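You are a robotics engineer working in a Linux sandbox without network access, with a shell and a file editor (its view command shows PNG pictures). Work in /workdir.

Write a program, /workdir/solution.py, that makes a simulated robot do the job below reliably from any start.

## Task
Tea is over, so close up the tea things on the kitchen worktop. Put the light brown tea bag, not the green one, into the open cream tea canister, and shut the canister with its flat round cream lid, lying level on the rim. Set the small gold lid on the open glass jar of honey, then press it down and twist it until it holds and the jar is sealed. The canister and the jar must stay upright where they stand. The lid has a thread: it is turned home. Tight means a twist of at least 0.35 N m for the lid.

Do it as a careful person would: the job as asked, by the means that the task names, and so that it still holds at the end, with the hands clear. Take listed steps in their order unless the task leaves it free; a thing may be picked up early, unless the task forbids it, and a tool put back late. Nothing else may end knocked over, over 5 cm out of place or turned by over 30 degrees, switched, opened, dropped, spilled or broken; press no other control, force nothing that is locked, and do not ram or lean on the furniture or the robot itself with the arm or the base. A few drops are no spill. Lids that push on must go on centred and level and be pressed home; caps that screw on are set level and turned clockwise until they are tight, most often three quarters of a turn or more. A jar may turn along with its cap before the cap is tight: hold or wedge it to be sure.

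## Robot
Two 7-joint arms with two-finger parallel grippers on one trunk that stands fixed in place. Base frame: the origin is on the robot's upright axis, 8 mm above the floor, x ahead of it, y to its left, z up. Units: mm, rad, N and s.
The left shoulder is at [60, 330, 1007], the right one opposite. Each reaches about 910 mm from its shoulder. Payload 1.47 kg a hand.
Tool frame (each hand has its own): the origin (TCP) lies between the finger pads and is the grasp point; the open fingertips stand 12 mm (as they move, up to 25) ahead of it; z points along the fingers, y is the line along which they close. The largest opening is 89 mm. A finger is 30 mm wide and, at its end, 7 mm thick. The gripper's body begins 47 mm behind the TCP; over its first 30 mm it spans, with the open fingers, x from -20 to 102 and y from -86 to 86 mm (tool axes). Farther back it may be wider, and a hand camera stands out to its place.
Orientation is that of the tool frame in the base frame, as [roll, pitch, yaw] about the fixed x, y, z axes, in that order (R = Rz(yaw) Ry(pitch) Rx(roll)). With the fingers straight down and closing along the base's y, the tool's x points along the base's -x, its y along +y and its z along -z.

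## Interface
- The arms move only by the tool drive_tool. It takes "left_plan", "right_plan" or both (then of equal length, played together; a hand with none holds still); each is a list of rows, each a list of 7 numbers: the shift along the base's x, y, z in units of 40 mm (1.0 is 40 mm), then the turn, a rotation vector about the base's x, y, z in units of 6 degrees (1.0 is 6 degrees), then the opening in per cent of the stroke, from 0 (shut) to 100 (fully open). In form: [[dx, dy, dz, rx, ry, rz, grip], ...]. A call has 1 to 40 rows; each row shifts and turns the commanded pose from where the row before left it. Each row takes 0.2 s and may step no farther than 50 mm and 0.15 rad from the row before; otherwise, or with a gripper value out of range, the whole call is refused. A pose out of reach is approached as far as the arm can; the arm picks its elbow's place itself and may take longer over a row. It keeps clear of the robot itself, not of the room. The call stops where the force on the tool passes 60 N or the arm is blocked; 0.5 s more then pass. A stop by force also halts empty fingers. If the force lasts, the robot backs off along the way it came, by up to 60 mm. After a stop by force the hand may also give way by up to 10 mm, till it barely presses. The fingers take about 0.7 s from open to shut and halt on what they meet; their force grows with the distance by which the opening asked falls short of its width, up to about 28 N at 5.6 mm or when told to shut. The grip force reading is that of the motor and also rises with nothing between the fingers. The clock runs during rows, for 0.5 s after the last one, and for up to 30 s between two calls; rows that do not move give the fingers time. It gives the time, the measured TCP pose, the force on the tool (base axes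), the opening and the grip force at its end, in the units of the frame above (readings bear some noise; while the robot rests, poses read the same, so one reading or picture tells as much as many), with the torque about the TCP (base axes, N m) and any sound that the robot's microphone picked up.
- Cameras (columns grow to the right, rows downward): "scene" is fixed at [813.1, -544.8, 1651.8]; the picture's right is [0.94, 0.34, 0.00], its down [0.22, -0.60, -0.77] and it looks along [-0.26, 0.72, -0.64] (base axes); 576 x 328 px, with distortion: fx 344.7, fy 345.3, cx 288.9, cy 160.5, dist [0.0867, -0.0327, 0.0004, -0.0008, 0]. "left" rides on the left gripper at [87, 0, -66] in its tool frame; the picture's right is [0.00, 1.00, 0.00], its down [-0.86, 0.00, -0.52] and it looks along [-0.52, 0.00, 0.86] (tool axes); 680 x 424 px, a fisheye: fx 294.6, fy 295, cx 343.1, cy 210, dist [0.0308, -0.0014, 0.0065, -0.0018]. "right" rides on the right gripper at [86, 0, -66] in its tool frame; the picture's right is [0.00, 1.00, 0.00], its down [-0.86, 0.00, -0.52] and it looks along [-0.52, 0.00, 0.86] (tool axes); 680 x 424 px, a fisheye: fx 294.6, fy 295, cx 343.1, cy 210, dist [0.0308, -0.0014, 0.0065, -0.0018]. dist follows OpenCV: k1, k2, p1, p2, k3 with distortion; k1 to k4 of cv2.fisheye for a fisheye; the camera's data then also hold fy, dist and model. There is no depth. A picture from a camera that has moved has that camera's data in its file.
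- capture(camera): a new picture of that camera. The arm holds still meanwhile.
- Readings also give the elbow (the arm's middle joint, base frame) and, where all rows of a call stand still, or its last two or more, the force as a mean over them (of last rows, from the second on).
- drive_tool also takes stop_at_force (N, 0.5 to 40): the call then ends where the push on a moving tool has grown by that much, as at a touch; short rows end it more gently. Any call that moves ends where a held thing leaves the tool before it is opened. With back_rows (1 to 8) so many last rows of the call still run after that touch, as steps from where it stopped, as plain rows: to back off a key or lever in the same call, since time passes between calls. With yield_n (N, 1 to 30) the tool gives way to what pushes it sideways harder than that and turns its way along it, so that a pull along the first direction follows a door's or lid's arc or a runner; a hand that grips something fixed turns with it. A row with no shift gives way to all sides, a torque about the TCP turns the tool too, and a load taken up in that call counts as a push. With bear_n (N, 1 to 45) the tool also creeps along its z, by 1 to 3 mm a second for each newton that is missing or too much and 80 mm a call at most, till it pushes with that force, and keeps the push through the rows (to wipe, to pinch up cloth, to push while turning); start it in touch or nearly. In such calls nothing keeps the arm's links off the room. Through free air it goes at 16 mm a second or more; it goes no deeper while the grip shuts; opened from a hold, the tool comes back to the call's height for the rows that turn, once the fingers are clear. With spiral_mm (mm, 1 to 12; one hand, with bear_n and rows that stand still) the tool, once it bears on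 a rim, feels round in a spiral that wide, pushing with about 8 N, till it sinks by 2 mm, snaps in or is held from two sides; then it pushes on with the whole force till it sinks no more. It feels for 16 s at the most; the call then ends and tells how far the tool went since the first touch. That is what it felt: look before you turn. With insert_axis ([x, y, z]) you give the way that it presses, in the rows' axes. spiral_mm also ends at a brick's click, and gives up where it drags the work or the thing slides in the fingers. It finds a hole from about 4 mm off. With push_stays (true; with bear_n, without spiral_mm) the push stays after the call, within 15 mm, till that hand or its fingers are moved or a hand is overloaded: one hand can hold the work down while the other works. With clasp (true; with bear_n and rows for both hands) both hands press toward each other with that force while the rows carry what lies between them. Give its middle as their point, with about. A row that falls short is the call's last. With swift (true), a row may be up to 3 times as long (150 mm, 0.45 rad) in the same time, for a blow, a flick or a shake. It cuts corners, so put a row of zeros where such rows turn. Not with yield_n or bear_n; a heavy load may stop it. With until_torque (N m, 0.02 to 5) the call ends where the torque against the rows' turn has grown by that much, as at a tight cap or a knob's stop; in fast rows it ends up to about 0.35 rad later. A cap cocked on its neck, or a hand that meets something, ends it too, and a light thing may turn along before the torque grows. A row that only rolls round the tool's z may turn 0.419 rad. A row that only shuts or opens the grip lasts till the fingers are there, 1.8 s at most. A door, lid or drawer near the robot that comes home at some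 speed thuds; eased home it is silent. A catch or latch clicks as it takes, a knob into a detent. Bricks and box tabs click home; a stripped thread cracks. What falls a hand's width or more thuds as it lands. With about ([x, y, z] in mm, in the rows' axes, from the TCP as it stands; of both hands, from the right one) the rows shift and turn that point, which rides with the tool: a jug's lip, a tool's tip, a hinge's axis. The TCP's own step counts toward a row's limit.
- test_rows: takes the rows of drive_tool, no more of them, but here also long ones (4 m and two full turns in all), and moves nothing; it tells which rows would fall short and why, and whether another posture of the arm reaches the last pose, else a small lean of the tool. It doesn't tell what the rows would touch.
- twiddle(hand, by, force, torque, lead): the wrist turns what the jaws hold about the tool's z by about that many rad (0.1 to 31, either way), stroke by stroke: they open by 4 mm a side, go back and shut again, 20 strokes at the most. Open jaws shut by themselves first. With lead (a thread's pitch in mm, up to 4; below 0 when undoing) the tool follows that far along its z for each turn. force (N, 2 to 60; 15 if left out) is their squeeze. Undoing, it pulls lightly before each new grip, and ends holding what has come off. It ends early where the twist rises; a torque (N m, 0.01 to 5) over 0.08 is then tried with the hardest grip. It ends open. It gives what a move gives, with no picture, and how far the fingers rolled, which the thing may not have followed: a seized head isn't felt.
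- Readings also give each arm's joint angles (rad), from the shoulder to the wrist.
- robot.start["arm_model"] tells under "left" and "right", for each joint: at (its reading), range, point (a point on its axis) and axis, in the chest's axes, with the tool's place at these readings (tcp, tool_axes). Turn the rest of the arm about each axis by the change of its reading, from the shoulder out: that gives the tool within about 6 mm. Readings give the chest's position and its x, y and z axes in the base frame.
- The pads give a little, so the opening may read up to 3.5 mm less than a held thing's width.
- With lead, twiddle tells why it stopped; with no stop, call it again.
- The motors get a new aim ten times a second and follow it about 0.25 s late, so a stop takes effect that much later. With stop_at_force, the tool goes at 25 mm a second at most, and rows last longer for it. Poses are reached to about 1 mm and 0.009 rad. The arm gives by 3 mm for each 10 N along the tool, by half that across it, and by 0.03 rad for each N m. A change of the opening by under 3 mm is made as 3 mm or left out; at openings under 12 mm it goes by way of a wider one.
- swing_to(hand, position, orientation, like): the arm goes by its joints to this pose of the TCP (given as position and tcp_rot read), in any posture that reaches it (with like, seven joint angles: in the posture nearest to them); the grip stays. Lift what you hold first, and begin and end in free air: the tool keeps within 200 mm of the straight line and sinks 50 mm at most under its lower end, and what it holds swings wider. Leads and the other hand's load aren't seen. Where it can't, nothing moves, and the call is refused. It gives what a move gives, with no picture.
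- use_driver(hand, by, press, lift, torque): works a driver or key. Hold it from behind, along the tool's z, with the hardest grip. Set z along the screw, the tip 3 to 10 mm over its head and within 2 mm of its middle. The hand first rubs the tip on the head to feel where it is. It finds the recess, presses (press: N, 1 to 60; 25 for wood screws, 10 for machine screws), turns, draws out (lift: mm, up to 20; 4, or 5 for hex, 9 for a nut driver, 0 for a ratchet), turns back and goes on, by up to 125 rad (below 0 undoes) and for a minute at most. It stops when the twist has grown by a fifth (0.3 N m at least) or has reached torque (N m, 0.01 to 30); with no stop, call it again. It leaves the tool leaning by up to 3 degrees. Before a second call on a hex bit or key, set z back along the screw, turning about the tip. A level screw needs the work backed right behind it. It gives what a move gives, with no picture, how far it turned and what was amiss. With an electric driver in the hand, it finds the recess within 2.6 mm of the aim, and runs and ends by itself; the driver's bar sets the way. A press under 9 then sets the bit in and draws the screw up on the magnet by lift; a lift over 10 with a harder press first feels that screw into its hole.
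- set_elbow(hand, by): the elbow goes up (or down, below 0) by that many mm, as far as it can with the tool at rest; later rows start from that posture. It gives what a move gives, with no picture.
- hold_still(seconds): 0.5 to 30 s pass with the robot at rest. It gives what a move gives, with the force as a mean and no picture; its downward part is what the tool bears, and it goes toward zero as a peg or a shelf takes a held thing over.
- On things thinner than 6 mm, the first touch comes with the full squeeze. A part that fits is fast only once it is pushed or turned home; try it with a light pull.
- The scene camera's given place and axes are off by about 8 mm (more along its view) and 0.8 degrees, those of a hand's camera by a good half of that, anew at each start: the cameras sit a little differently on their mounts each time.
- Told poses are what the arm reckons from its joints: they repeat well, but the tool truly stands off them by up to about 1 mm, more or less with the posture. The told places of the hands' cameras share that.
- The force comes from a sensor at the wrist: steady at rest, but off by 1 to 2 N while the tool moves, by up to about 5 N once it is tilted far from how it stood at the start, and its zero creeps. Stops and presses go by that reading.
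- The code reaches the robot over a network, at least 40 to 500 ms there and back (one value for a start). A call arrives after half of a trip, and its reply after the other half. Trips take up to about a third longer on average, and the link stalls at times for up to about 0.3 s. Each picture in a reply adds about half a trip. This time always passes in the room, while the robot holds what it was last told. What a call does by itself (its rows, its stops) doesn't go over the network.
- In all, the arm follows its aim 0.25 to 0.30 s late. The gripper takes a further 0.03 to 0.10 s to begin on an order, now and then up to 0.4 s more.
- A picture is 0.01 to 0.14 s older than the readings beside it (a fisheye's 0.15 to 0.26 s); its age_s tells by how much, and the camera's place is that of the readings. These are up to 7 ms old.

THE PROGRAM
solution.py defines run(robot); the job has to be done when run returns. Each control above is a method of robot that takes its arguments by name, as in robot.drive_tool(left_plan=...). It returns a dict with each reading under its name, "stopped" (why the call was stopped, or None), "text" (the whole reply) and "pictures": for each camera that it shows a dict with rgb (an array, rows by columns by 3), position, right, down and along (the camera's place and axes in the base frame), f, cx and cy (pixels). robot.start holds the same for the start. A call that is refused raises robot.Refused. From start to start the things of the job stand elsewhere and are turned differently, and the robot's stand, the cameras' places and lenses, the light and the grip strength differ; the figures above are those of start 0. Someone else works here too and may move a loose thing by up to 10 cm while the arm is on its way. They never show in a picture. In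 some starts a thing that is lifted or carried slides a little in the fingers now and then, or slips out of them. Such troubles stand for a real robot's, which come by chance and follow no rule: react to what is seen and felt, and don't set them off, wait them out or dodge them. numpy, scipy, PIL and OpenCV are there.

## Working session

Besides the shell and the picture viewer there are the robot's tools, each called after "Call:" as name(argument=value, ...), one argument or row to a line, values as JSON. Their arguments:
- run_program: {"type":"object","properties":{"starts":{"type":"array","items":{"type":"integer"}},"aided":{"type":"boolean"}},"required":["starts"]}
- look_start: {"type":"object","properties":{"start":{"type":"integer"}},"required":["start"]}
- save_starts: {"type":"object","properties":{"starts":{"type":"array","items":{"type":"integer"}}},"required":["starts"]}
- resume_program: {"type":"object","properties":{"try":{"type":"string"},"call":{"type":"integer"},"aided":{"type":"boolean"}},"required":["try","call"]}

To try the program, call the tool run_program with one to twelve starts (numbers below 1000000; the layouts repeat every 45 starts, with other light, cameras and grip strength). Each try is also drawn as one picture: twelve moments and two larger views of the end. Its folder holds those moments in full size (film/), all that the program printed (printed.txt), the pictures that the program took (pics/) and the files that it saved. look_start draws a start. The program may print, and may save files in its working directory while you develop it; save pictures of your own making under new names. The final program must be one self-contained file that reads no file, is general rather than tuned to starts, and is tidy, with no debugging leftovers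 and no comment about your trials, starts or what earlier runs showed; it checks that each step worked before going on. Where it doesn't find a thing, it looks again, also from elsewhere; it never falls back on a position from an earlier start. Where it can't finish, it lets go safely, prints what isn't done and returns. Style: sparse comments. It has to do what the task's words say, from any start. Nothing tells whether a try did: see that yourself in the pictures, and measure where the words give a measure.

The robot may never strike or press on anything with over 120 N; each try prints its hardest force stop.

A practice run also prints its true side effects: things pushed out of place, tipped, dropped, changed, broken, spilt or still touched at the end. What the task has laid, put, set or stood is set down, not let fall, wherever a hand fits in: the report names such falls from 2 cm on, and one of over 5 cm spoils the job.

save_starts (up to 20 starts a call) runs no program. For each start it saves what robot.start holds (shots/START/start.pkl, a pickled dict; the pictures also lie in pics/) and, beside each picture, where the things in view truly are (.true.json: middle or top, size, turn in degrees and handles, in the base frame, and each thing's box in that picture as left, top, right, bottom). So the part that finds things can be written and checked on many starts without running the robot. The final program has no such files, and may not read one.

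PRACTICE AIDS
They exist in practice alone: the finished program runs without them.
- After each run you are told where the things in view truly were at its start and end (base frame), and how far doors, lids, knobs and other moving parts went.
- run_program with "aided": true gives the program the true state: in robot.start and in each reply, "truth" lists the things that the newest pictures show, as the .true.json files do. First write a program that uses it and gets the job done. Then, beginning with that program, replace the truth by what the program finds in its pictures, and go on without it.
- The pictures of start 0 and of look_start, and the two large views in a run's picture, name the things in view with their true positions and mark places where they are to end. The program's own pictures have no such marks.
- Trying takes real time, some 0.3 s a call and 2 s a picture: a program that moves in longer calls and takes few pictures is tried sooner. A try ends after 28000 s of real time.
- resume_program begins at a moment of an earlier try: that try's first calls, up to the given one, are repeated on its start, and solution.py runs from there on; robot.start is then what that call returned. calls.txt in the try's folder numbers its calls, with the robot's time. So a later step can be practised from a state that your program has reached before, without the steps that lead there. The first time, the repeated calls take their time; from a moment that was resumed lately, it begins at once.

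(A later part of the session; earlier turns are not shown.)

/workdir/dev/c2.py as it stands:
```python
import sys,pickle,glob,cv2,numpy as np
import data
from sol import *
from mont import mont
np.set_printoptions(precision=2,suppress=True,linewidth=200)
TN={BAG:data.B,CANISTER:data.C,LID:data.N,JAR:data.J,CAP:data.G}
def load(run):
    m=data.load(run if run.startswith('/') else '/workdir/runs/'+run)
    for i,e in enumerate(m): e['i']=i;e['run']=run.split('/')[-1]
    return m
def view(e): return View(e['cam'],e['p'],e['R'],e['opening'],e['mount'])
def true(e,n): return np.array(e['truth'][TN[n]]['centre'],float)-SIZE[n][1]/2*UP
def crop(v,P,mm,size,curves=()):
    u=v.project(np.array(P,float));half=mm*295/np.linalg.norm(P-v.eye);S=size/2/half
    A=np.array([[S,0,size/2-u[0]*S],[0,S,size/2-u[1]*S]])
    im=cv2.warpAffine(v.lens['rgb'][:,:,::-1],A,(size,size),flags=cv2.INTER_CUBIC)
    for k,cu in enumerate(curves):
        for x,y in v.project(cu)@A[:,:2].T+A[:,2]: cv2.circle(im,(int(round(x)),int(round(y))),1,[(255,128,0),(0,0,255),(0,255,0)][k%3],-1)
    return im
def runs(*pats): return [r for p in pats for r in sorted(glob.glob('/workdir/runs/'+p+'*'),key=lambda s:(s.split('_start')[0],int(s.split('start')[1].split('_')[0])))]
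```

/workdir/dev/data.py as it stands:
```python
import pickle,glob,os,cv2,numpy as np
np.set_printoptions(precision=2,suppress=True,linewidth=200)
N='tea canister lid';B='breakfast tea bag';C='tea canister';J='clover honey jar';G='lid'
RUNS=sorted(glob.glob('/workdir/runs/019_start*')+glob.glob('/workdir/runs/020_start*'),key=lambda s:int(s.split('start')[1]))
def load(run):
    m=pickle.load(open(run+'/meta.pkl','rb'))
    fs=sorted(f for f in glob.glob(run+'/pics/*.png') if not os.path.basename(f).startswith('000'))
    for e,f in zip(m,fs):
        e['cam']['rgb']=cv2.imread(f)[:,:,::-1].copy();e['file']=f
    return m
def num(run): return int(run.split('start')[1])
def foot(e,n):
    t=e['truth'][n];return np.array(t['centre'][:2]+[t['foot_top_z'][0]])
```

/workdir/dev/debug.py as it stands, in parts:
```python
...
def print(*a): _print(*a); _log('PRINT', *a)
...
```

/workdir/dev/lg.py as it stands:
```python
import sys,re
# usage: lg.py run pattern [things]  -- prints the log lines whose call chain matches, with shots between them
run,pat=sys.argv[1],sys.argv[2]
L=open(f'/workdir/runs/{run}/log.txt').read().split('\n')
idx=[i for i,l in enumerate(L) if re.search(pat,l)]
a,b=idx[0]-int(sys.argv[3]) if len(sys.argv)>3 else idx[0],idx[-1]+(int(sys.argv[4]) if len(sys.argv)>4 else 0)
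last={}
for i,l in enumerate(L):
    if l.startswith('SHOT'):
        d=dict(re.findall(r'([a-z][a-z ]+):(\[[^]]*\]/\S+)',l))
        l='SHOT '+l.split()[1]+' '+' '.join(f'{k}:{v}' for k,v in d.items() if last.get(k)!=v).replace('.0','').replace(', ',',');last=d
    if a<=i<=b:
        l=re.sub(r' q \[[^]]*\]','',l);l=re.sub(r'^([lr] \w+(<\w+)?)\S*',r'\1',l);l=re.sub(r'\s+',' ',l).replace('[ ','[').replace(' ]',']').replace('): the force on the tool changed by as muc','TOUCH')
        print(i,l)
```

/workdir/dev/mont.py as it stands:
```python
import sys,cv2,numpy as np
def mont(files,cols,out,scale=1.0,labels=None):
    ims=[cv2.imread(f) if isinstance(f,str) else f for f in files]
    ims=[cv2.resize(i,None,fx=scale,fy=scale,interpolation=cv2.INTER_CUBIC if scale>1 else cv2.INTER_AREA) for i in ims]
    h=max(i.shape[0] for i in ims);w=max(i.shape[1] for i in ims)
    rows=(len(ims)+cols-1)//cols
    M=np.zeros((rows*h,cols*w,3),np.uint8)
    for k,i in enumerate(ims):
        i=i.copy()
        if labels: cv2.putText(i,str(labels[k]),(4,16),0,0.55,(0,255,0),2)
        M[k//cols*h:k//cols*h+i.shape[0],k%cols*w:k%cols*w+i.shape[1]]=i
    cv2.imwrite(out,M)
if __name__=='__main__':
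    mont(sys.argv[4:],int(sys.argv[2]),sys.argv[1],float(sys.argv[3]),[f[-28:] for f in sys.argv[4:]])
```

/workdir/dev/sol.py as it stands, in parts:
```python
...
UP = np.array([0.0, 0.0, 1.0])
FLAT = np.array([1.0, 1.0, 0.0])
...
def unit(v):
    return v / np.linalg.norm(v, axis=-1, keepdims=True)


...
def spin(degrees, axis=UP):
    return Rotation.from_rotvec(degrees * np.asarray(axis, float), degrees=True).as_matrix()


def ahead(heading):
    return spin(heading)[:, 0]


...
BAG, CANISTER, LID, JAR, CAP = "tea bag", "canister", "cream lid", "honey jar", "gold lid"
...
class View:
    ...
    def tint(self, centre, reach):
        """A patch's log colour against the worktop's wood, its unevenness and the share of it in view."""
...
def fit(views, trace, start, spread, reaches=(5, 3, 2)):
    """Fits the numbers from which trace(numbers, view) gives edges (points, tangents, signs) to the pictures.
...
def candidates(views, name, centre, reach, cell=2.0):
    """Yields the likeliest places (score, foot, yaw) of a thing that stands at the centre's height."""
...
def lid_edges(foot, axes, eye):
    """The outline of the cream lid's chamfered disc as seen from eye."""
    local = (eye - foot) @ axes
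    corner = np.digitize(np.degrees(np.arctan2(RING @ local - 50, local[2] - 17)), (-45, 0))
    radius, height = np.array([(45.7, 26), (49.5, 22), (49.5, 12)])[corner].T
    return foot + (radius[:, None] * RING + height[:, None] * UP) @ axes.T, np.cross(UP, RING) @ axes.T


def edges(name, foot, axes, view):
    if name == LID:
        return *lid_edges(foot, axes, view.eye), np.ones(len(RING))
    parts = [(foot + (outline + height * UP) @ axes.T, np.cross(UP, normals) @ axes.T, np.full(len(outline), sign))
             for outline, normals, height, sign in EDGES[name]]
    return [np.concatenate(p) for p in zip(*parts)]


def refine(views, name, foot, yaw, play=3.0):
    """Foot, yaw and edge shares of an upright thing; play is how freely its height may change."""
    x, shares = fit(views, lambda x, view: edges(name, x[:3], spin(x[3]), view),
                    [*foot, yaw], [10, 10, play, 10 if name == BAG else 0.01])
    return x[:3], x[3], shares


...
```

View /workdir/pics/a1.png

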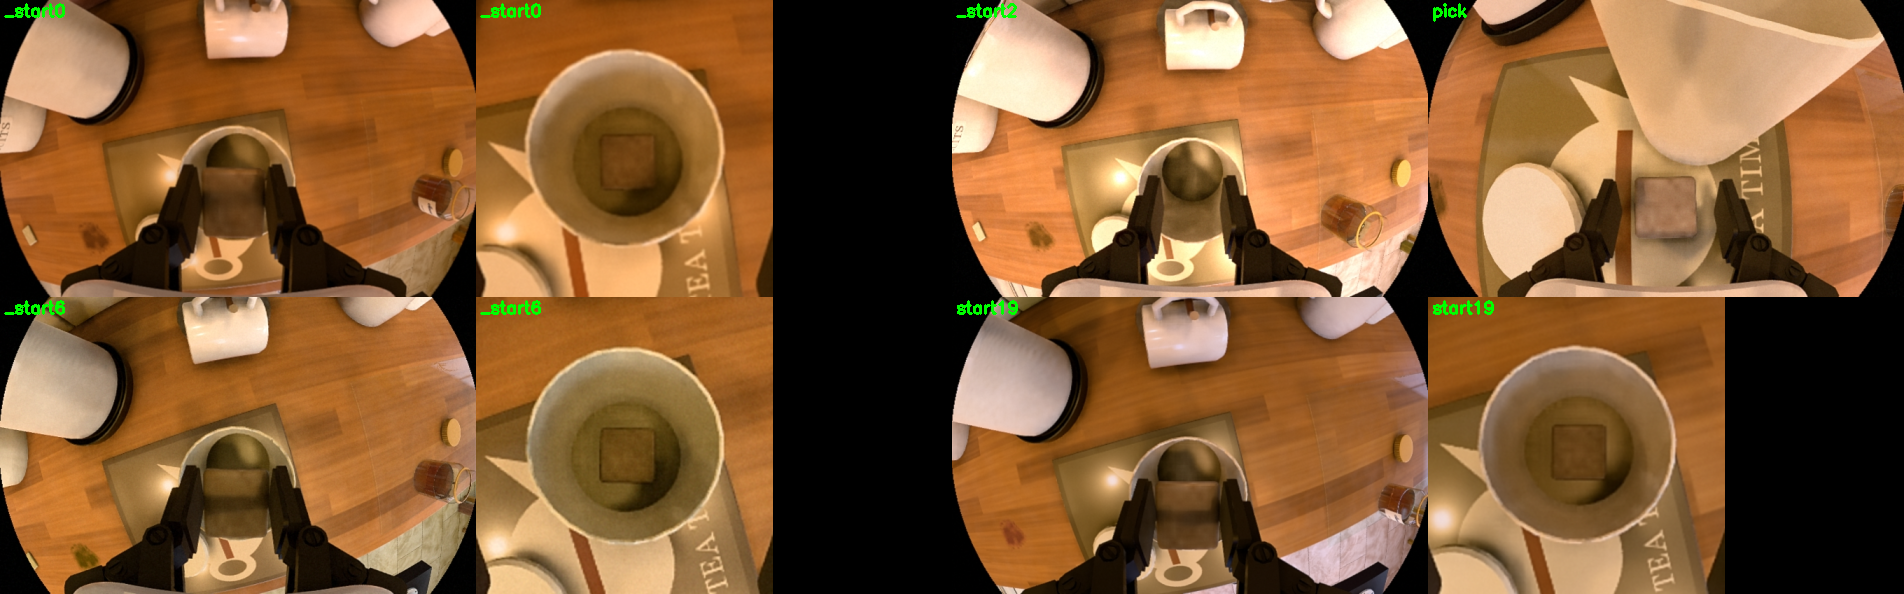

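```bash
cd /workdir; python3 dev/lg.py 021_start2 'pick<put_in' 8 8; echo; python3 dev/lg.py 021_start19 'touch<pick<put_in' 3 22
```

```text
14 NOTE tea bag True [670.9 242.3 918.5] err [0.9 0.3 1.]
15 NOTE honey jar True [698.2 23.2 919.2] err [1.2 0.2 1.7]
16 NOTE gold lid True [742.9 -175.2 917.7] err [1.9 -0.2 0.2]
17 l move<travel p [749.4 201.5 1128.3] d [239.5 -129.7 -88.] F [-0.3 0.4 0.2] Tz -0.02 op 88.4 
18 SHOT 6 
19 l move<travel p [754.9 272.9 1127.5] d [5.5 71.4 -0.8] F [0. 0.2 -0.1] Tz -0.02 op 88.4 
20 SHOT 7 
21 NOTE canister True [798.9 268.8 916.6] err [-0.1 0.8 -0.9]
22 l move<travel p [616.5 179.1 1127.3] d [-138.4 -93.8 -0.2] F [-0.2 0.3 -0.1] Tz -0.03 op 88.4 
23 SHOT 8 
24 l move<travel p [626.4 248.2 1127.8] d [9.9 69.1 0.5] F [-0.1 0.1 -0.1] Tz -0.01 op 88.4 
25 SHOT 9 
26 NOTE tea bag True [670.8 242.3 917.3] err [0.8 0.3 -0.2]
27 l move<travel p [672. 242.6 1118.] d [45.6 -5.6 -9.8] F [0.1 0.1 -0.4] Tz -0.01 op 62.4 
28 l move<travel p [671.9 243. 986.7] d [-0.1 0.4 -131.3] F [-0.2 -0.1 0.2] Tz 0.01 op 62.4 
29 SHOT 10 tea bag:[718,289,921]/4/0
30 STILL tea bag False ['0.98', '0.93', '0.31'] err [-47.2 -46.7 -0.2]
31 l move<travel p [672. 242.9 1118.6] d [0.1 -0.1 131.9] F [0. 0. -0.1] Tz -0.01 op 88.8 
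32 l move<travel p [616.4 178.7 1127.7] d [-55.6 -64.2 9.1] F [-0.4 -0.2 0.1] Tz 0.01 op 88.8 
33 SHOT 11 
34 l move<travel p [626.1 249.2 1127.5] d [9.7 70.5 -0.2] F [0.1 -0.1 -0.1] Tz 0.01 op 88.8 
35 SHOT 12 
36 NOTE tea bag True [716.7 289.1 922.6] err [-1.3 0.1 5.1]
37 l move<travel p [711.9 288.7 1117.6] d [85.8 39.5 -9.9] F [0. 0. 0.] Tz -0.01 op 61.9 
38 l move<travel p [711.4 288.7 992.4] d [-0.5 0. -125.2] F [-0.1 0. 0.] Tz -0.01 op 61.9 
39 SHOT 13 
40 STILL tea bag True ['0.93', '0.76', '0.73'] err [-1.1 -0.2 6.4]
41 l reach_for<pick p [712.7 287.7 957.4] d [1.3 -1. -35.] F [-0.1 0.1 -0.1] Tz -0.01 op 61.9 
42 l move<reach_for p [711.8 289.4 955.7] d [-0.9 1.7 -1.7] F [-0.2 0. -0.3] Tz 0.00 op 61.9 
43 l move<reach_for p [712. 288.3 955.6] d [0.2 -1.1 -0.1] F [0. 0. -0.1] Tz 0.00 op 61.9 
44 SHOT 14 
45 STILL tea bag True ['0.90', '0.89', '0.69'] err [-0.6 -0.5 6.8]
46 l touch<pick p [712.2 287.8 946.6] d [0.2 -0.5 -9.] F [-0.3 0. -0.3] Tz -0.01 op 61.9 
47 l pick<put_in_tea_bag p [712.5 288.4 951.8] d [0.3 0.6 5.2] F [-0.3 0. 0.] Tz -0.01 op 61.9 
48 l jaws<pick p [712.5 288.6 951.8] d [0. 0.2 0.] F [-0.2 -0.1 -0.1] Tz 0.02 op 38.0 
49 l move<pick p [712. 288.7 981.7] d [-0.5 0.1 29.9] F [0. 0.1 0.1] Tz -0.01 op 38.0 
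50 l move<travel p [712.2 288.9 1117.9] d [0.2 0.2 136.2] F [-0.2 0. 0.] Tz 0.00 op 38.0 
51 l move<travel p [798.6 268. 1115.2] d [86.4 -20.9 -2.7] F [-0.3 0.2 -0.2] Tz -0.02 op 38.0 
52 SHOT 15 
53 STILL canister True ['0.89', '0.84', '0.66'] err [-0. 0.7 -0.9]
54 SHOT 16 
55 HELD share ['0.44']
56 PRINT TROUBLE put_in_tea_bag the tea bag is not in the hand
57 l jaws<run p [798.5 268. 1115.2] d [-0.1 0. 0.] F [-0. 0.1 0.1] Tz -0.03 op 50.0 

34 l move<reach_for p [605.3 173.3 940.6] d [0.8 0.7 0.1] F [0.2 -0.3 0.4] Tz 0.03 op 61.9 
35 SHOT 11 
36 STILL tea bag True ['0.95', '0.92', '0.95'] err [0.4 0.6 -0.8]
37 l touch<pick p [605.3 173.1 935.6] d [0. -0.2 -5.] F [-0.3 0.3 1.1] Tz 0.00 op 61.9 TOUCH
38 l pick<put_in_tea_bag p [605.1 173.3 938.] d [-0.2 0.2 2.4] F [-0.1 0. 0.7] Tz 0.02 op 61.9 
39 l jaws<pick p [605.1 173.2 939.] d [0. -0.1 1.] F [-0. 0.3 1.8] Tz 0.01 op 38.7 
40 l move<pick p [604.8 173.5 968.7] d [-0.3 0.3 29.7] F [-0.2 -0.4 0.1] Tz 0.04 op 38.7 
41 l move<travel p [604.7 173.4 1110.5] d [-0.1 -0.1 141.8] F [0.3 0. 0.4] Tz 0.02 op 38.7 
42 l move<travel p [731.6 201.4 1108.2] d [126.9 28. -2.3] F [0.4 -0.1 0.4] Tz 0.02 op 38.7 
43 SHOT 12 tea bag:[730,201,1083]/-10/0
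44 STILL canister True ['0.82', '0.70', '0.45'] err [0.7 -0.7 -0.]
45 SHOT 13 tea bag:[730,202,1084]/-10/0
46 HELD tea bag moved [0.4 -0.1 0.4] err [0.4 -0.4 -0.6]
47 HELD share ['0.84']
48 l move<put_in_tea_bag p [731.8 202. 1089.6] d [0.2 0.6 -18.6] F [0.1 0.1 0.3] Tz 0.00 op 38.7 
49 l put_in_tea_bag<run p [732.5 201.7 1057.1] d [0.7 -0.3 -32.5] F [0.2 -0.1 0.4] Tz 0.01 op 38.7 
50 l jaws<put_in_tea_bag p [732.5 201.8 1057.1] d [0. 0.1 0.] F [0.1 -0.1 0.5] Tz 0.02 op 48.4 
51 l move<put_in_tea_bag p [731.7 201.4 1089.6] d [-0.8 -0.4 32.5] F [0.3 0. 0.1] Tz -0.01 op 48.4 
52 l jaws<put_in_tea_bag p [731.7 201.3 1089.4] d [0. -0.1 -0.2] F [0.2 -0. 0.3] Tz 0.00 op 69.7 
53 l move<travel p [731.4 201.5 1110.8] d [-0.3 0.2 21.4] F [0.2 -0.1 0.4] Tz 0.01 op 88.4 
54 l move<travel p [674.4 140.1 1121.1] d [-57. -61.4 10.3] F [0.1 -0.2 0.3] Tz 0.02 op 88.4 
55 SHOT 14 tea bag:[730,202,918]/-11/0
56 l move<travel p [688.1 210.1 1120.7] d [13.7 70. -0.4] F [0.2 -0.4 0.4] Tz 0.04 op 88.4 
57 SHOT 15 
58 NOTE canister True [731.7 201.8 910.8] err [0.7 -0.2 0.3]
59 l move<travel p [578.2 255.9 1121.] d [-109.9 45.8 0.3] F [-0.1 -0.1 0.2] Tz 0.03 op 88.4 
```

```bash
cd /workdir/dev; cat > t.py <<'EOF'
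from c2 import *
import re
ims=[];lab=[]
for r in runs('021'):
    m=load(r)
    es=[e for e in m if e['tag'].startswith('look<lay_lid')]
    e=es[-1];v=view(e)
    f=true(e,LID);h=np.degrees(np.arctan2(*(f-[60,330,0])[1::-1]));ax=spin(h)@spin(3,(0,1,0))
    ims.append(crop(v,f-10*UP,85,640,[lid_edges(f,ax,v.eye)[0],edges(CANISTER,true(e,CANISTER),np.eye(3),v)[0]]));lab.append(r[-7:])
    print((v.eye-f)@ax)
mont(ims,2,'/workdir/pics/a2.png',1,lab)
EOF
python3 t.py
```

```text
[-107.92   81.56   71.78]
[-134.03   95.42   49.77]
[-119.74   82.95   56.35]
[-122.63   85.25   44.96]
```

View /workdir/pics/a2.png

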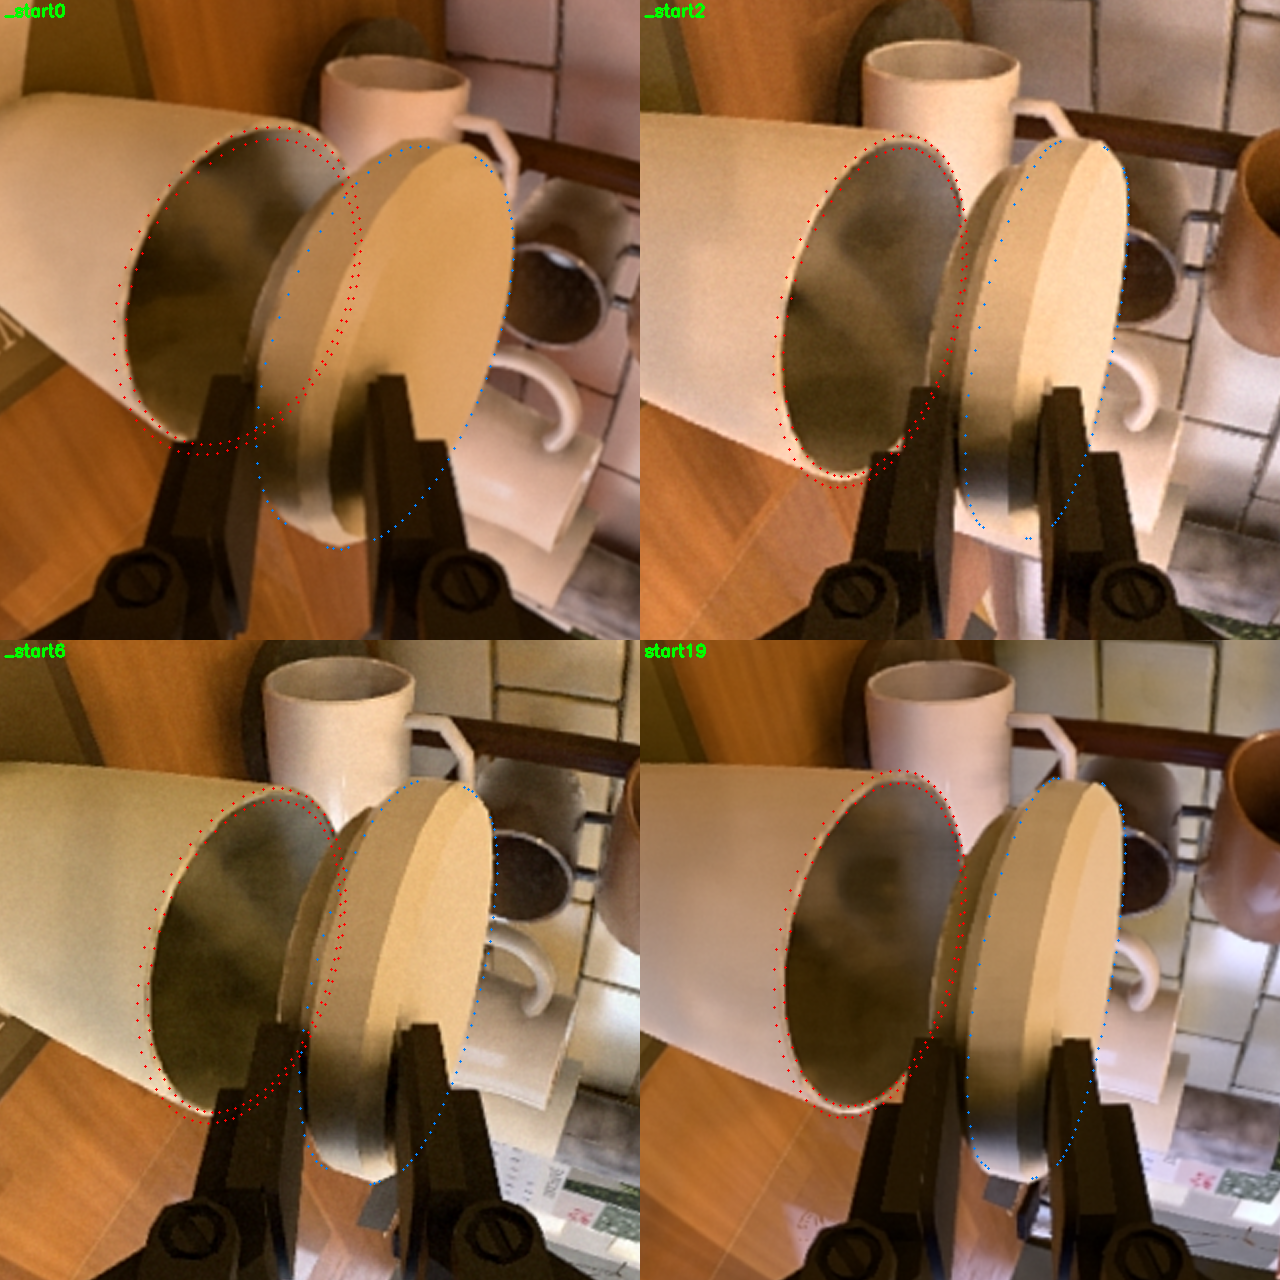

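```bash
cd /workdir/dev; cat > t.py <<'EOF'
from c2 import *
import re
items=[]
for r in runs('021'):
    m=load(r)
    for e in m:
        if e['tag'].startswith('look<lay_lid') or e['tag'].startswith('look<pinch_lid') or 'find<lay_lid' in e['tag']:
            v=view(e);f=true(e,LID);z=e['R'][:,2];h=np.degrees(np.arctan2(z[1],z[0]))
            v.f,v.ax=f,spin(h)@spin(e['truth'][data.N]['tilt'],(0,1,0));v.f=f+13*(UP-v.ax[:,2]);items.append(v)
print(len(items))
for name,g,side,sign in (('top far',(45.7,26),-1,0),('top near',(45.7,26),1,0),('upper near',(49.7,23),1,1),('lower near',(49.7,11),1,1),('plug',(44,0),1,0)):
    def trace(x,v):
        l=unit((v.eye-v.f)@v.ax*FLAT);a0=np.degrees(np.arctan2(l[1],l[0]))+(0 if side>0 else 180)
        R=np.array([ahead(a0+a) for a in np.linspace(-60,60,40)*(1 if side>0 else 1.3)])
        return v.f+(x[0]*R+x[1]*UP)@v.ax.T,np.cross(UP,R)@v.ax.T,np.full(40,sign)
    print(name,*fit(items,trace,g,[3,3],(3,2,2)))
    print(name,fit(items,trace,g,[0.01,3],(3,2,2))[0])
EOF
python3 t.py
```

```text
14
top far [48.44 25.26] [0.88 0.96 0.79 0.95 0.86 1.   0.96 0.94 0.92 1.   0.96 0.96 1.   0.96]
top far [45.7  25.83]
top near [43.72 25.04] [0.71 0.6  0.52 0.46 0.19 0.34 0.3  0.59 0.7  0.52 0.25 0.52 0.63 0.89]
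top near [45.7  25.69]
upper near [49.08 21.4 ] [0.58 0.38 0.42 0.67 0.3  0.55 0.19 0.5  0.67 0.59 0.19 0.55 0.61 0.66]
upper near [49.7  21.69]
lower near [50.88 11.81] [0.97 0.41 0.92 0.85 0.71 0.81 0.55 0.35 0.26 0.78 0.27 0.07 0.8  0.77]
lower near [49.7  11.34]
plug [43.53  0.9 ] [0.18 0.28 0.92 0.67 0.96 0.76 0.88 0.13 0.2  0.63 0.39 0.26 0.76 0.66]
plug [44.    1.18]
```

```bash
cd /workdir; for s in 2 0 19 6; do echo == $s; python3 dev/lg.py 021_start$s 'touch<pick<set_on' 1 26 | grep -v 'travel\|withdraw'; done
```

```text
== 2
200 STILL gold lid True ['0.96', '0.94', '0.52'] err [0.4 -0.8 0.6]
201 r touch<pick p [743.7 -175.3 942.] d [0.2 -0.1 -5.2] F [0.1 0.1 1.] Tz 0.00 op 69.9 d): the force on the tool changed by as mu
202 r pick<set_on_gold_lid p [743.4 -175.2 944.4] d [-0.3 0.1 2.4] F [0.1 0.3 0.4] Tz -0.02 op 69.9 
203 r jaws<pick p [743.4 -175. 944.9] d [0. 0.2 0.5] F [0.1 0.2 0.2] Tz -0.01 op 57.1 
204 r move<pick p [743.5 -175.2 975.] d [0.1 -0.2 30.1] F [0.4 0.3 0.] Tz 0.00 op 57.1 
207 SHOT 34 gold lid:[641,-9,1062]/21/0
208 STILL honey jar True ['0.76', '0.76', '0.51'] err [0.9 -0.6 0.5]
209 HELD gold lid moved [-0.3 -0.9 -1.3] err [0.6 -0.5 -0.1]
210 HELD share ['0.75']
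211 r move<set_on_gold_lid p [700.5 24.3 1078.2] d [56.8 32. -3.3] F [0.2 0.1 0.3] Tz 0.01 op 57.1 
212 r move<set_on_gold_lid p [699.2 23.9 1063.4] d [-1.3 -0.4 -14.8] F [0.4 0.2 0.2] Tz 0.01 op 57.1 
213 r move<set_on_gold_lid p [700.3 24.2 1063.5] d [1.1 0.3 0.1] F [0.3 0.3 0.2] Tz 0.00 op 57.1 
214 r touch<set_on_gold_lid p [700. 24.5 1057.7] d [-0.3 0.3 -5.8] F [0.3 0.1 1.1] Tz 0.02 op 57.1 d): the force on the tool changed by as mu
215 r set_on_gold_lid<run p [705. 23. 1056.9] d [5. -1.5 -0.8] F [0.4 0.1 8.1] Tz 0.02 op 57.1 
216 PRINT SUNK 1.270969311862018
217 PRINT TROUBLE set_on_gold_lid the gold lid does not go over the jar's neck
218 l jaws<run p [509.8 329.5 1217.1] d [-0.2 -0.2 0.1] F [-0.3 0.3 -0.2] Tz -0.03 op 23.9 
220 r jaws<run p [704.8 22.6 1056.8] d [-0.2 -0.4 -0.1] F [0.3 0.2 0.5] Tz 0.01 op 69.3 
224 PRINT PLAN (array([-6.1, -8. , 66.]), (75, np.float64(-56.5863819961631), np.float64(-76.5863819961631))) left -36.5863819961631
== 0
183 STILL gold lid True ['1.00', '0.94', '0.54'] err [1.1 0.1 0.3]
184 r touch<pick p [783. -144.8 929.8] d [0.2 0. -5.6] F [-1.4 0.2 0.1] Tz -0.08 op 69.4 d): the force on the tool changed by as mu
185 r pick<set_on_gold_lid p [782.8 -144.8 933.1] d [-0.2 0. 3.3] F [-1.6 0.1 -1.] Tz -0.08 op 69.4 
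186 r jaws<pick p [782.9 -144.9 933.2] d [0.1 -0.1 0.1] F [-1.6 0.1 -1.] Tz -0.08 op 57.6 
187 r move<pick p [782.4 -145. 963.] d [-0.5 -0.1 29.8] F [-1.7 0.1 -0.9] Tz -0.08 op 57.6 
190 SHOT 40 gold lid:[673,-71,1053]/-11/0
191 STILL honey jar True ['0.70', '0.80', '0.58'] err [0.1 -0.3 1.]
192 HELD gold lid moved [-1.2 -0.7 -1.1] err [0. -1.4 -1.]
193 HELD share ['0.67']
194 r move<set_on_gold_lid p [736.7 -43.8 1068.2] d [61.5 27.4 -3.8] F [-1.7 -0.6 -1.3] Tz 0.01 op 57.6 
195 r move<set_on_gold_lid p [735.9 -44.5 1053.6] d [-0.8 -0.7 -14.6] F [-2.2 -0.2 -0.9] Tz -0.04 op 57.6 
196 r move<set_on_gold_lid p [736.9 -43.7 1052.3] d [1. 0.8 -1.3] F [-1.5 0.1 -0.8] Tz -0.04 op 57.3 
197 r move<set_on_gold_lid p [735.8 -44.2 1053.6] d [-1.1 -0.5 1.3] F [-1.6 0.3 -1.] Tz -0.05 op 57.3 
198 r move<set_on_gold_lid p [736.8 -43.9 1053.3] d [1. 0.3 -0.3] F [-1.6 0.3 -0.9] Tz -0.06 op 57.3 
199 r touch<set_on_gold_lid p [736.7 -43.8 1046.] d [-0.1 0.1 -7.3] F [-1.9 0.1 0.3] Tz -0.06 op 57.3 d): the force on the tool changed by as mu
200 r set_on_gold_lid<run p [733.1 -49. 1037.8] d [-3.6 -5.2 -8.2] F [-2.4 -0.2 6.6] Tz -0.05 op 57.3 ): it sank and bears again, or is held fro
201 PRINT SUNK 10.292522228814732
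202 r set_on_gold_lid<run p [733.6 -49.8 1037.5] d [0.5 -0.8 -0.3] F [-1. -1.1 2.7] Tz 0.12 op 57.3 
203 r jaws<set_on_gold_lid p [733.7 -50. 1035.6] d [0.1 -0.2 -1.9] F [-1.4 -0.4 -0.3] Tz 0.02 op 70.4 
204 r move<set_on_gold_lid p [733.7 -49.3 1065.] d [0. 0.7 29.4] F [-1.7 -0.6 -0.7] Tz 0.06 op 70.4 
207 SHOT 41 honey jar:[731,-49,963]/-141/0 gold lid:[731,-49,1019]/-31/0
209 SHOT 42 
210 NOTE gold lid False [730.9 -50.2 1010.3] err 
== 19
147 STILL gold lid True ['0.99', '1.00', '0.97'] err [-0.1 0.4 -1.]
148 r touch<pick p [681.4 -240.7 933.2] d [0. 0. -5.4] F [-0.1 0.2 0.7] Tz -0.01 op 69.9 d): the force on the tool changed by as mu
149 r pick<set_on_gold_lid p [681.5 -240.8 936.1] d [0.1 -0.1 2.9] F [-0.3 0.4 -0.1] Tz -0.01 op 69.9 
150 r jaws<pick p [681.5 -240.7 936.2] d [0. 0.1 0.1] F [-0.1 0.3 0.] Tz -0.01 op 56.7 
151 r move<pick p [681. -240.4 966.3] d [-0.5 0.3 30.1] F [0.6 0.3 0.3] Tz 0.03 op 56.7 
154 SHOT 30 gold lid:[523,-198,1055]/-61/0
155 STILL honey jar True ['0.58', '0.74', '0.77'] err [0.7 0.6 -0.1]
156 HELD gold lid moved [-0.4 0.4 1.7] err [0.2 0.1 1.5]
157 HELD share ['0.51']
158 r move<set_on_gold_lid p [589.3 -180.4 1067.7] d [63.7 17.5 -5.6] F [0. 0. -0.1] Tz 0.01 op 56.7 
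159 r move<set_on_gold_lid p [588.4 -179.7 1053.3] d [-0.9 0.7 -14.4] F [-0.1 0.2 -0.2] Tz 0.01 op 56.7 
160 r move<set_on_gold_lid p [589.4 -180.2 1052.6] d [1. -0.5 -0.7] F [0. 0.1 0.] Tz 0.00 op 56.7 
161 r touch<set_on_gold_lid p [589.7 -180.3 1049.] d [0.3 -0.1 -3.6] F [0. 0.6 0.2] Tz -0.02 op 56.7 TOUCH
162 r set_on_gold_lid<run p [595.9 -182.4 1041.] d [6.2 -2.1 -8.] F [-0.2 0.1 7.6] Tz 0.02 op 56.7 
163 PRINT SUNK 6.607396923398255
164 r set_on_gold_lid<run p [595.5 -184.8 1040.7] d [-0.4 -2.4 -0.3] F [-0.1 0.5 10.6] Tz 0.03 op 56.7 
165 r jaws<set_on_gold_lid p [596.1 -184.9 1040.7] d [0.6 -0.1 0.] F [0.1 0.3 0.1] Tz 0.00 op 69.9 
166 r move<set_on_gold_lid p [594.7 -185.6 1063.8] d [-1.4 -0.7 23.1] F [-0.2 0. 0.] Tz 0.02 op 69.9 
167 r move<set_on_gold_lid p [596. -185.4 1070.9] d [1.3 0.2 7.1] F [-0.1 0.1 -0.3] Tz 0.00 op 69.9 
170 SHOT 31 honey jar:[593,-184,967]/-117/0 gold lid:[593,-184,1022]/-81/0
172 SHOT 32 
173 NOTE gold lid True [593.8 -183.7 1014.1] err [0.8 0.3 -0.4]
174 PRINT PLAN (array([-9.1, 4.1, 66.]), (5, np.float64(15.321324334119687), np.float64(-54.67867566588031))) right 15.321324334119687
== 6
214 STILL gold lid True ['0.88', '1.00', '0.57'] err [1. -0.8 -0.5]
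215 r touch<pick p [727.2 -286.4 946.9] d [-0.2 -0.4 -5.3] F [-0.6 0.6 1.6] Tz -0.03 op 69.6 d): the force on the tool changed by as mu
216 r pick<set_on_gold_lid p [727.1 -286.7 949.9] d [-0.1 -0.3 3.] F [-0.8 0.4 0.8] Tz -0.01 op 69.6 
217 r jaws<pick p [727.5 -286.7 950.] d [0.4 0. 0.1] F [-0.7 0.5 1.2] Tz -0.02 op 57.2 
218 r move<pick p [727.3 -286.7 979.8] d [-0.2 0. 29.8] F [-0.8 0.7 0.7] Tz -0.03 op 57.2 
221 SHOT 39 gold lid:[598,-193,1070]/18/0
222 STILL honey jar True ['0.70', '0.75', '0.87'] err [1.2 -0.2 0.1]
223 HELD share ['0.44']
224 PRINT TROUBLE set_on_gold_lid the gold lid is not in the hand
225 l jaws<run p [510. 329.6 1216.5] d [0.3 -0.3 -0.2] F [-0.3 -0.6 1.4] Tz 0.06 op 12.0 
227 r jaws<run p [600.7 -193.6 1088.4] d [0.1 0.1 0.] F [-0.8 0.8 1.] Tz -0.05 op 69.2 
230 PRINT PLAN (array([-8.4, 5.4, 46.]), (15, np.float64(-6.200555431770148), np.float64(-26.200555431770148))) right 3.7994445682298523
235 PRINT TROUBLE tighten_gold_lid the left arm was stopped: stopped in row 9 (left hand): the force on the tool passed its limit at 63 N (the readings are from after the stop); the commanded pose is now the measured one
236 l jaws<run p [665. -248.1 1044.4] d [0.7 -0.4 1.] F [-1.1 -2.3 2.8] Tz 0.28 op 88.8 
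239 r jaws<run p [510.8 -330. 1217.1] d [-0.2 0.4 -0.4] F [-1.1 0.9 1.4] Tz -0.11 op 81.2 
```

```bash
cd /workdir; sed -n 1,75p dev/exp_jar2.py | cut -c1-200; ls runs | head -40 | tr '\n' ' '
```

```text
import numpy as np, cv2, pickle
from scipy.spatial.transform import Rotation as Rot
np.set_printoptions(precision=2,suppress=True,linewidth=200)
UP=np.array([0,0,1.])
def unit(v): v=np.asarray(v,float); return v/np.linalg.norm(v)
def rot(axis,deg): return Rot.from_rotvec(unit(axis)*np.radians(deg)).as_matrix()
def attitude(heading,lean,roll=0.):
    a=np.radians(lean)
    R=np.array([[np.cos(a),0,np.sin(a)],[0,-1,0],[np.sin(a),0,-np.cos(a)]])
    return rot(UP,heading)@R@rot(UP,roll)
def tip(mm): return 11.6+np.sqrt(55**2-(mm/2-9)**2)-42.04
class Arm:
    quiet=False
    def __init__(s,robot,side):
        s.robot=robot;s.side=side
        s.shoulder=np.array([60,330 if side=='left' else -330,1007.])
        s.read(robot.start);s.grip=s.opening/.89;s.sync()
    def sync(s): s.cp=s.p.copy();s.cR=s.R.copy()
    def read(s,r):
        k=s.side+'_';s.r=r
        s.p=np.array(r[k+'position']);s.R=Rot.from_euler('xyz',r[k+'tcp_rot']).as_matrix()
        s.F=np.array(r.get(k+'mean force',r[k+'ft_force']));s.T=np.array(r[k+'ft_torque']);s.opening=r[k+'opening'];s.q=np.array(r[k+'joint angles'])
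        return r
    def heading(s,p): return np.degrees(np.arctan2(p[1]-s.shoulder[1],p[0]-s.shoulder[0]))
    def slack(s,p,R):
        v=p-R[:,2]*247-s.shoulder;a=v@R[:,2]
        return 648.8-np.hypot(a,np.sqrt(v@v-a*a)-76)
    def log(s,tag=''):
        extra=[l for l in s.r['text'].split('\n') if not l.startswith(('left','right','chest','t:','stops so'))]
        print(tag,s.side[0],'t %.1f'%s.r['t'],s.p,'err',s.p-s.cp,'F',s.F,'T',s.T,'op',s.opening,s.r[s.side+'_gripper_force'],' | '.join(extra))
    def move(s,p=None,R=None,mm=None,step=40,turn=.14,wait=0,pivot=None,**kw):
        if mm is not None: s.grip=min(100,mm/.89)
        p=s.cp if p is None else np.asarray(p,float);R=s.cR if R is None else R
        c=np.zeros(3) if pivot is None else np.asarray(pivot,float)
        p0,R0=s.cp,s.cR
        d=p+R@c-p0-R0@c;w=Rot.from_matrix(R@R0.T).as_rotvec()
        n=int(min(40-wait,max(1,np.ceil(np.linalg.norm(p-p0)/step),np.ceil(np.linalg.norm(w)/turn))))
        at=lambda f:(p0+R0@c+d*f-Rot.from_rotvec(w*f).as_matrix()@R0@c,Rot.from_rotvec(w*f).as_matrix()@R0)
        rows=[[*map(float,(at((i+1)/n)[0]-at(i/n)[0])/40),*map(float,np.degrees(w)/n/6),float(min(100,s.grip))] for i in range(n)]
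        r=s.read(s.robot.drive_tool(**{s.side+'_plan':rows+[[0]*6+[min(100,s.grip)]]*wait},**kw))
        s.cp,s.cR=p,R
        if r['stopped']:
            if "row's line" in r['stopped']:
                f=(s.p-p0)@d/(d@d) if d@d>1 else Rot.from_matrix(s.R@R0.T).as_rotvec()@w/(w@w)
                s.cp,s.cR=at(f)
            else:
                s.sync()
                if 'left the tool' in r['stopped']:
                    print('LEFT TOOL');return s.move(p,R,None,step,turn,wait,pivot,**kw)
        s.quiet or s.log();return r
    def swing(s,p,R,like=(0,0,0,1.4,0,.6,0)):
        r=s.read(s.robot.swing_to(hand=s.side,position=list(map(float,p)),orientation=list(map(float,Rot.from_matrix(R).as_euler('xyz'))),like=list(map(float,like))));s.sync();s.log('swing');return r
N='tea canister lid';B='breakfast tea bag';C='tea canister';J='clover honey jar';G='lid'
TR={}
def tr(r,*names):
    for t in r['truth']:
        TR[t['name']]=t
        if t['name'] in names: print('   TRUTH',t['name'],t['centre'],'yaw',t['yaw'],'tilt',t['tilt'],t['foot_top_z'])
def foot(n): return np.array(TR[n]['centre'][:2]+[TR[n]['foot_top_z'][0]])
def run(robot):
    L=Arm(robot,'left');R=Arm(robot,'right');tr(robot.start);Arm.quiet=True
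    h=R.heading(foot(J))-10
    r=R.swing(R.shoulder+rot(UP,h)@[500,0,190],attitude(h,45))
    L.swing(L.shoulder+[500,0,190],attitude(0,45))
    see=lambda *n:tr(robot.capture(camera='right'),*n)
    see()
    def rep(tag):
        see();print(tag,'cap',foot(G)-foot(J),TR[G]['tilt'],TR[G]['yaw'],'jar',foot(J)[:2],TR[J]['yaw'],TR[J]['tilt'],'err',R.p-R.cp,'F',R.F,'Tz',R.T[2],R.opening,(R.r['stopped'] or '')[28:60])
    pv=np.array([-13,0,tip(57)])
    def gp(c,h):
        A=attitude(h,lean);return c-A@pv,A
    hj=R.heading(foot(J))
    for lean in range(10,80,3):
        if R.slack(*gp(foot(J)+UP*125,hj+35))>8:break
    print('lean',lean)
004_start0 005_start0 006_start0 006_start2 006_start3 007_start2 007_start3 008_start0 009_start0 010_start1 010_start2 011_start0 011_start2 011_start4 011_start5 011_start6 011_start7 012_start2 012_start6 012_start7 013_start2 013_start4 013_start7 014_start2 014_start4 014_start7 015_start2 015_start5 015_start6 016_start2 016_start5 016_start6 016_start8 017_start0 018_start0 018_start4 018_start7 019_start0 019_start1 019_start2 
```

```bash
cd /workdir/dev; cat > t.py <<'EOF'
from c2 import *
ims=[];lab=[]
for r in runs('021'):
    m=load(r)
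    e=[e for e in m if e['tag'].startswith('look<set_on')][-1];v=view(e)
    f=true(e,CAP);j=true(e,JAR)
    ims.append(crop(v,(f+j+100*UP)/2,80,500,[edges(CAP,f,np.eye(3),v)[0],edges(JAR,j,np.eye(3),v)[0]]));lab.append(r[-7:])
    for e in [e for e in m if e['tag'].startswith('look<views_of<set_on')]:
        v=view(e);ims.append(crop(v,true(e,CAP),60,500,[edges(CAP,true(e,CAP),np.eye(3),v)[0]]));lab.append(r[-7:])
        f=true(e,CAP);print([(round(c[0],2),c[1]-f) for c in candidates([v],CAP,f,20)][:2],refine([v],CAP,f,0)[2],v.tint(f+15*UP,15))
mont(ims,4,'/workdir/pics/a3.png',1,lab)
EOF
python3 t.py
```

```text
[(np.float64(0.86), array([ 1., -1.,  0.]))] [0.97] (array([0.29, 0.42, 0.48], dtype=float32), np.float32(0.005718588), np.float32(1.0))
[(np.float64(0.72), array([ 1., -1.,  0.]))] [0.91] (array([0.23, 0.36, 0.47], dtype=float32), np.float32(0.0838439), np.float32(1.0))
[(np.float64(0.79), array([1., 1., 0.]))] [0.85] (array([0.34, 0.44, 0.52], dtype=float32), np.float32(0.01858175), np.float32(1.0))
[(np.float64(0.7), array([ 3., -1.,  0.]))] [0.85] (array([0.26, 0.38, 0.47], dtype=float32), np.float32(0.043370564), np.float32(1.0))
```

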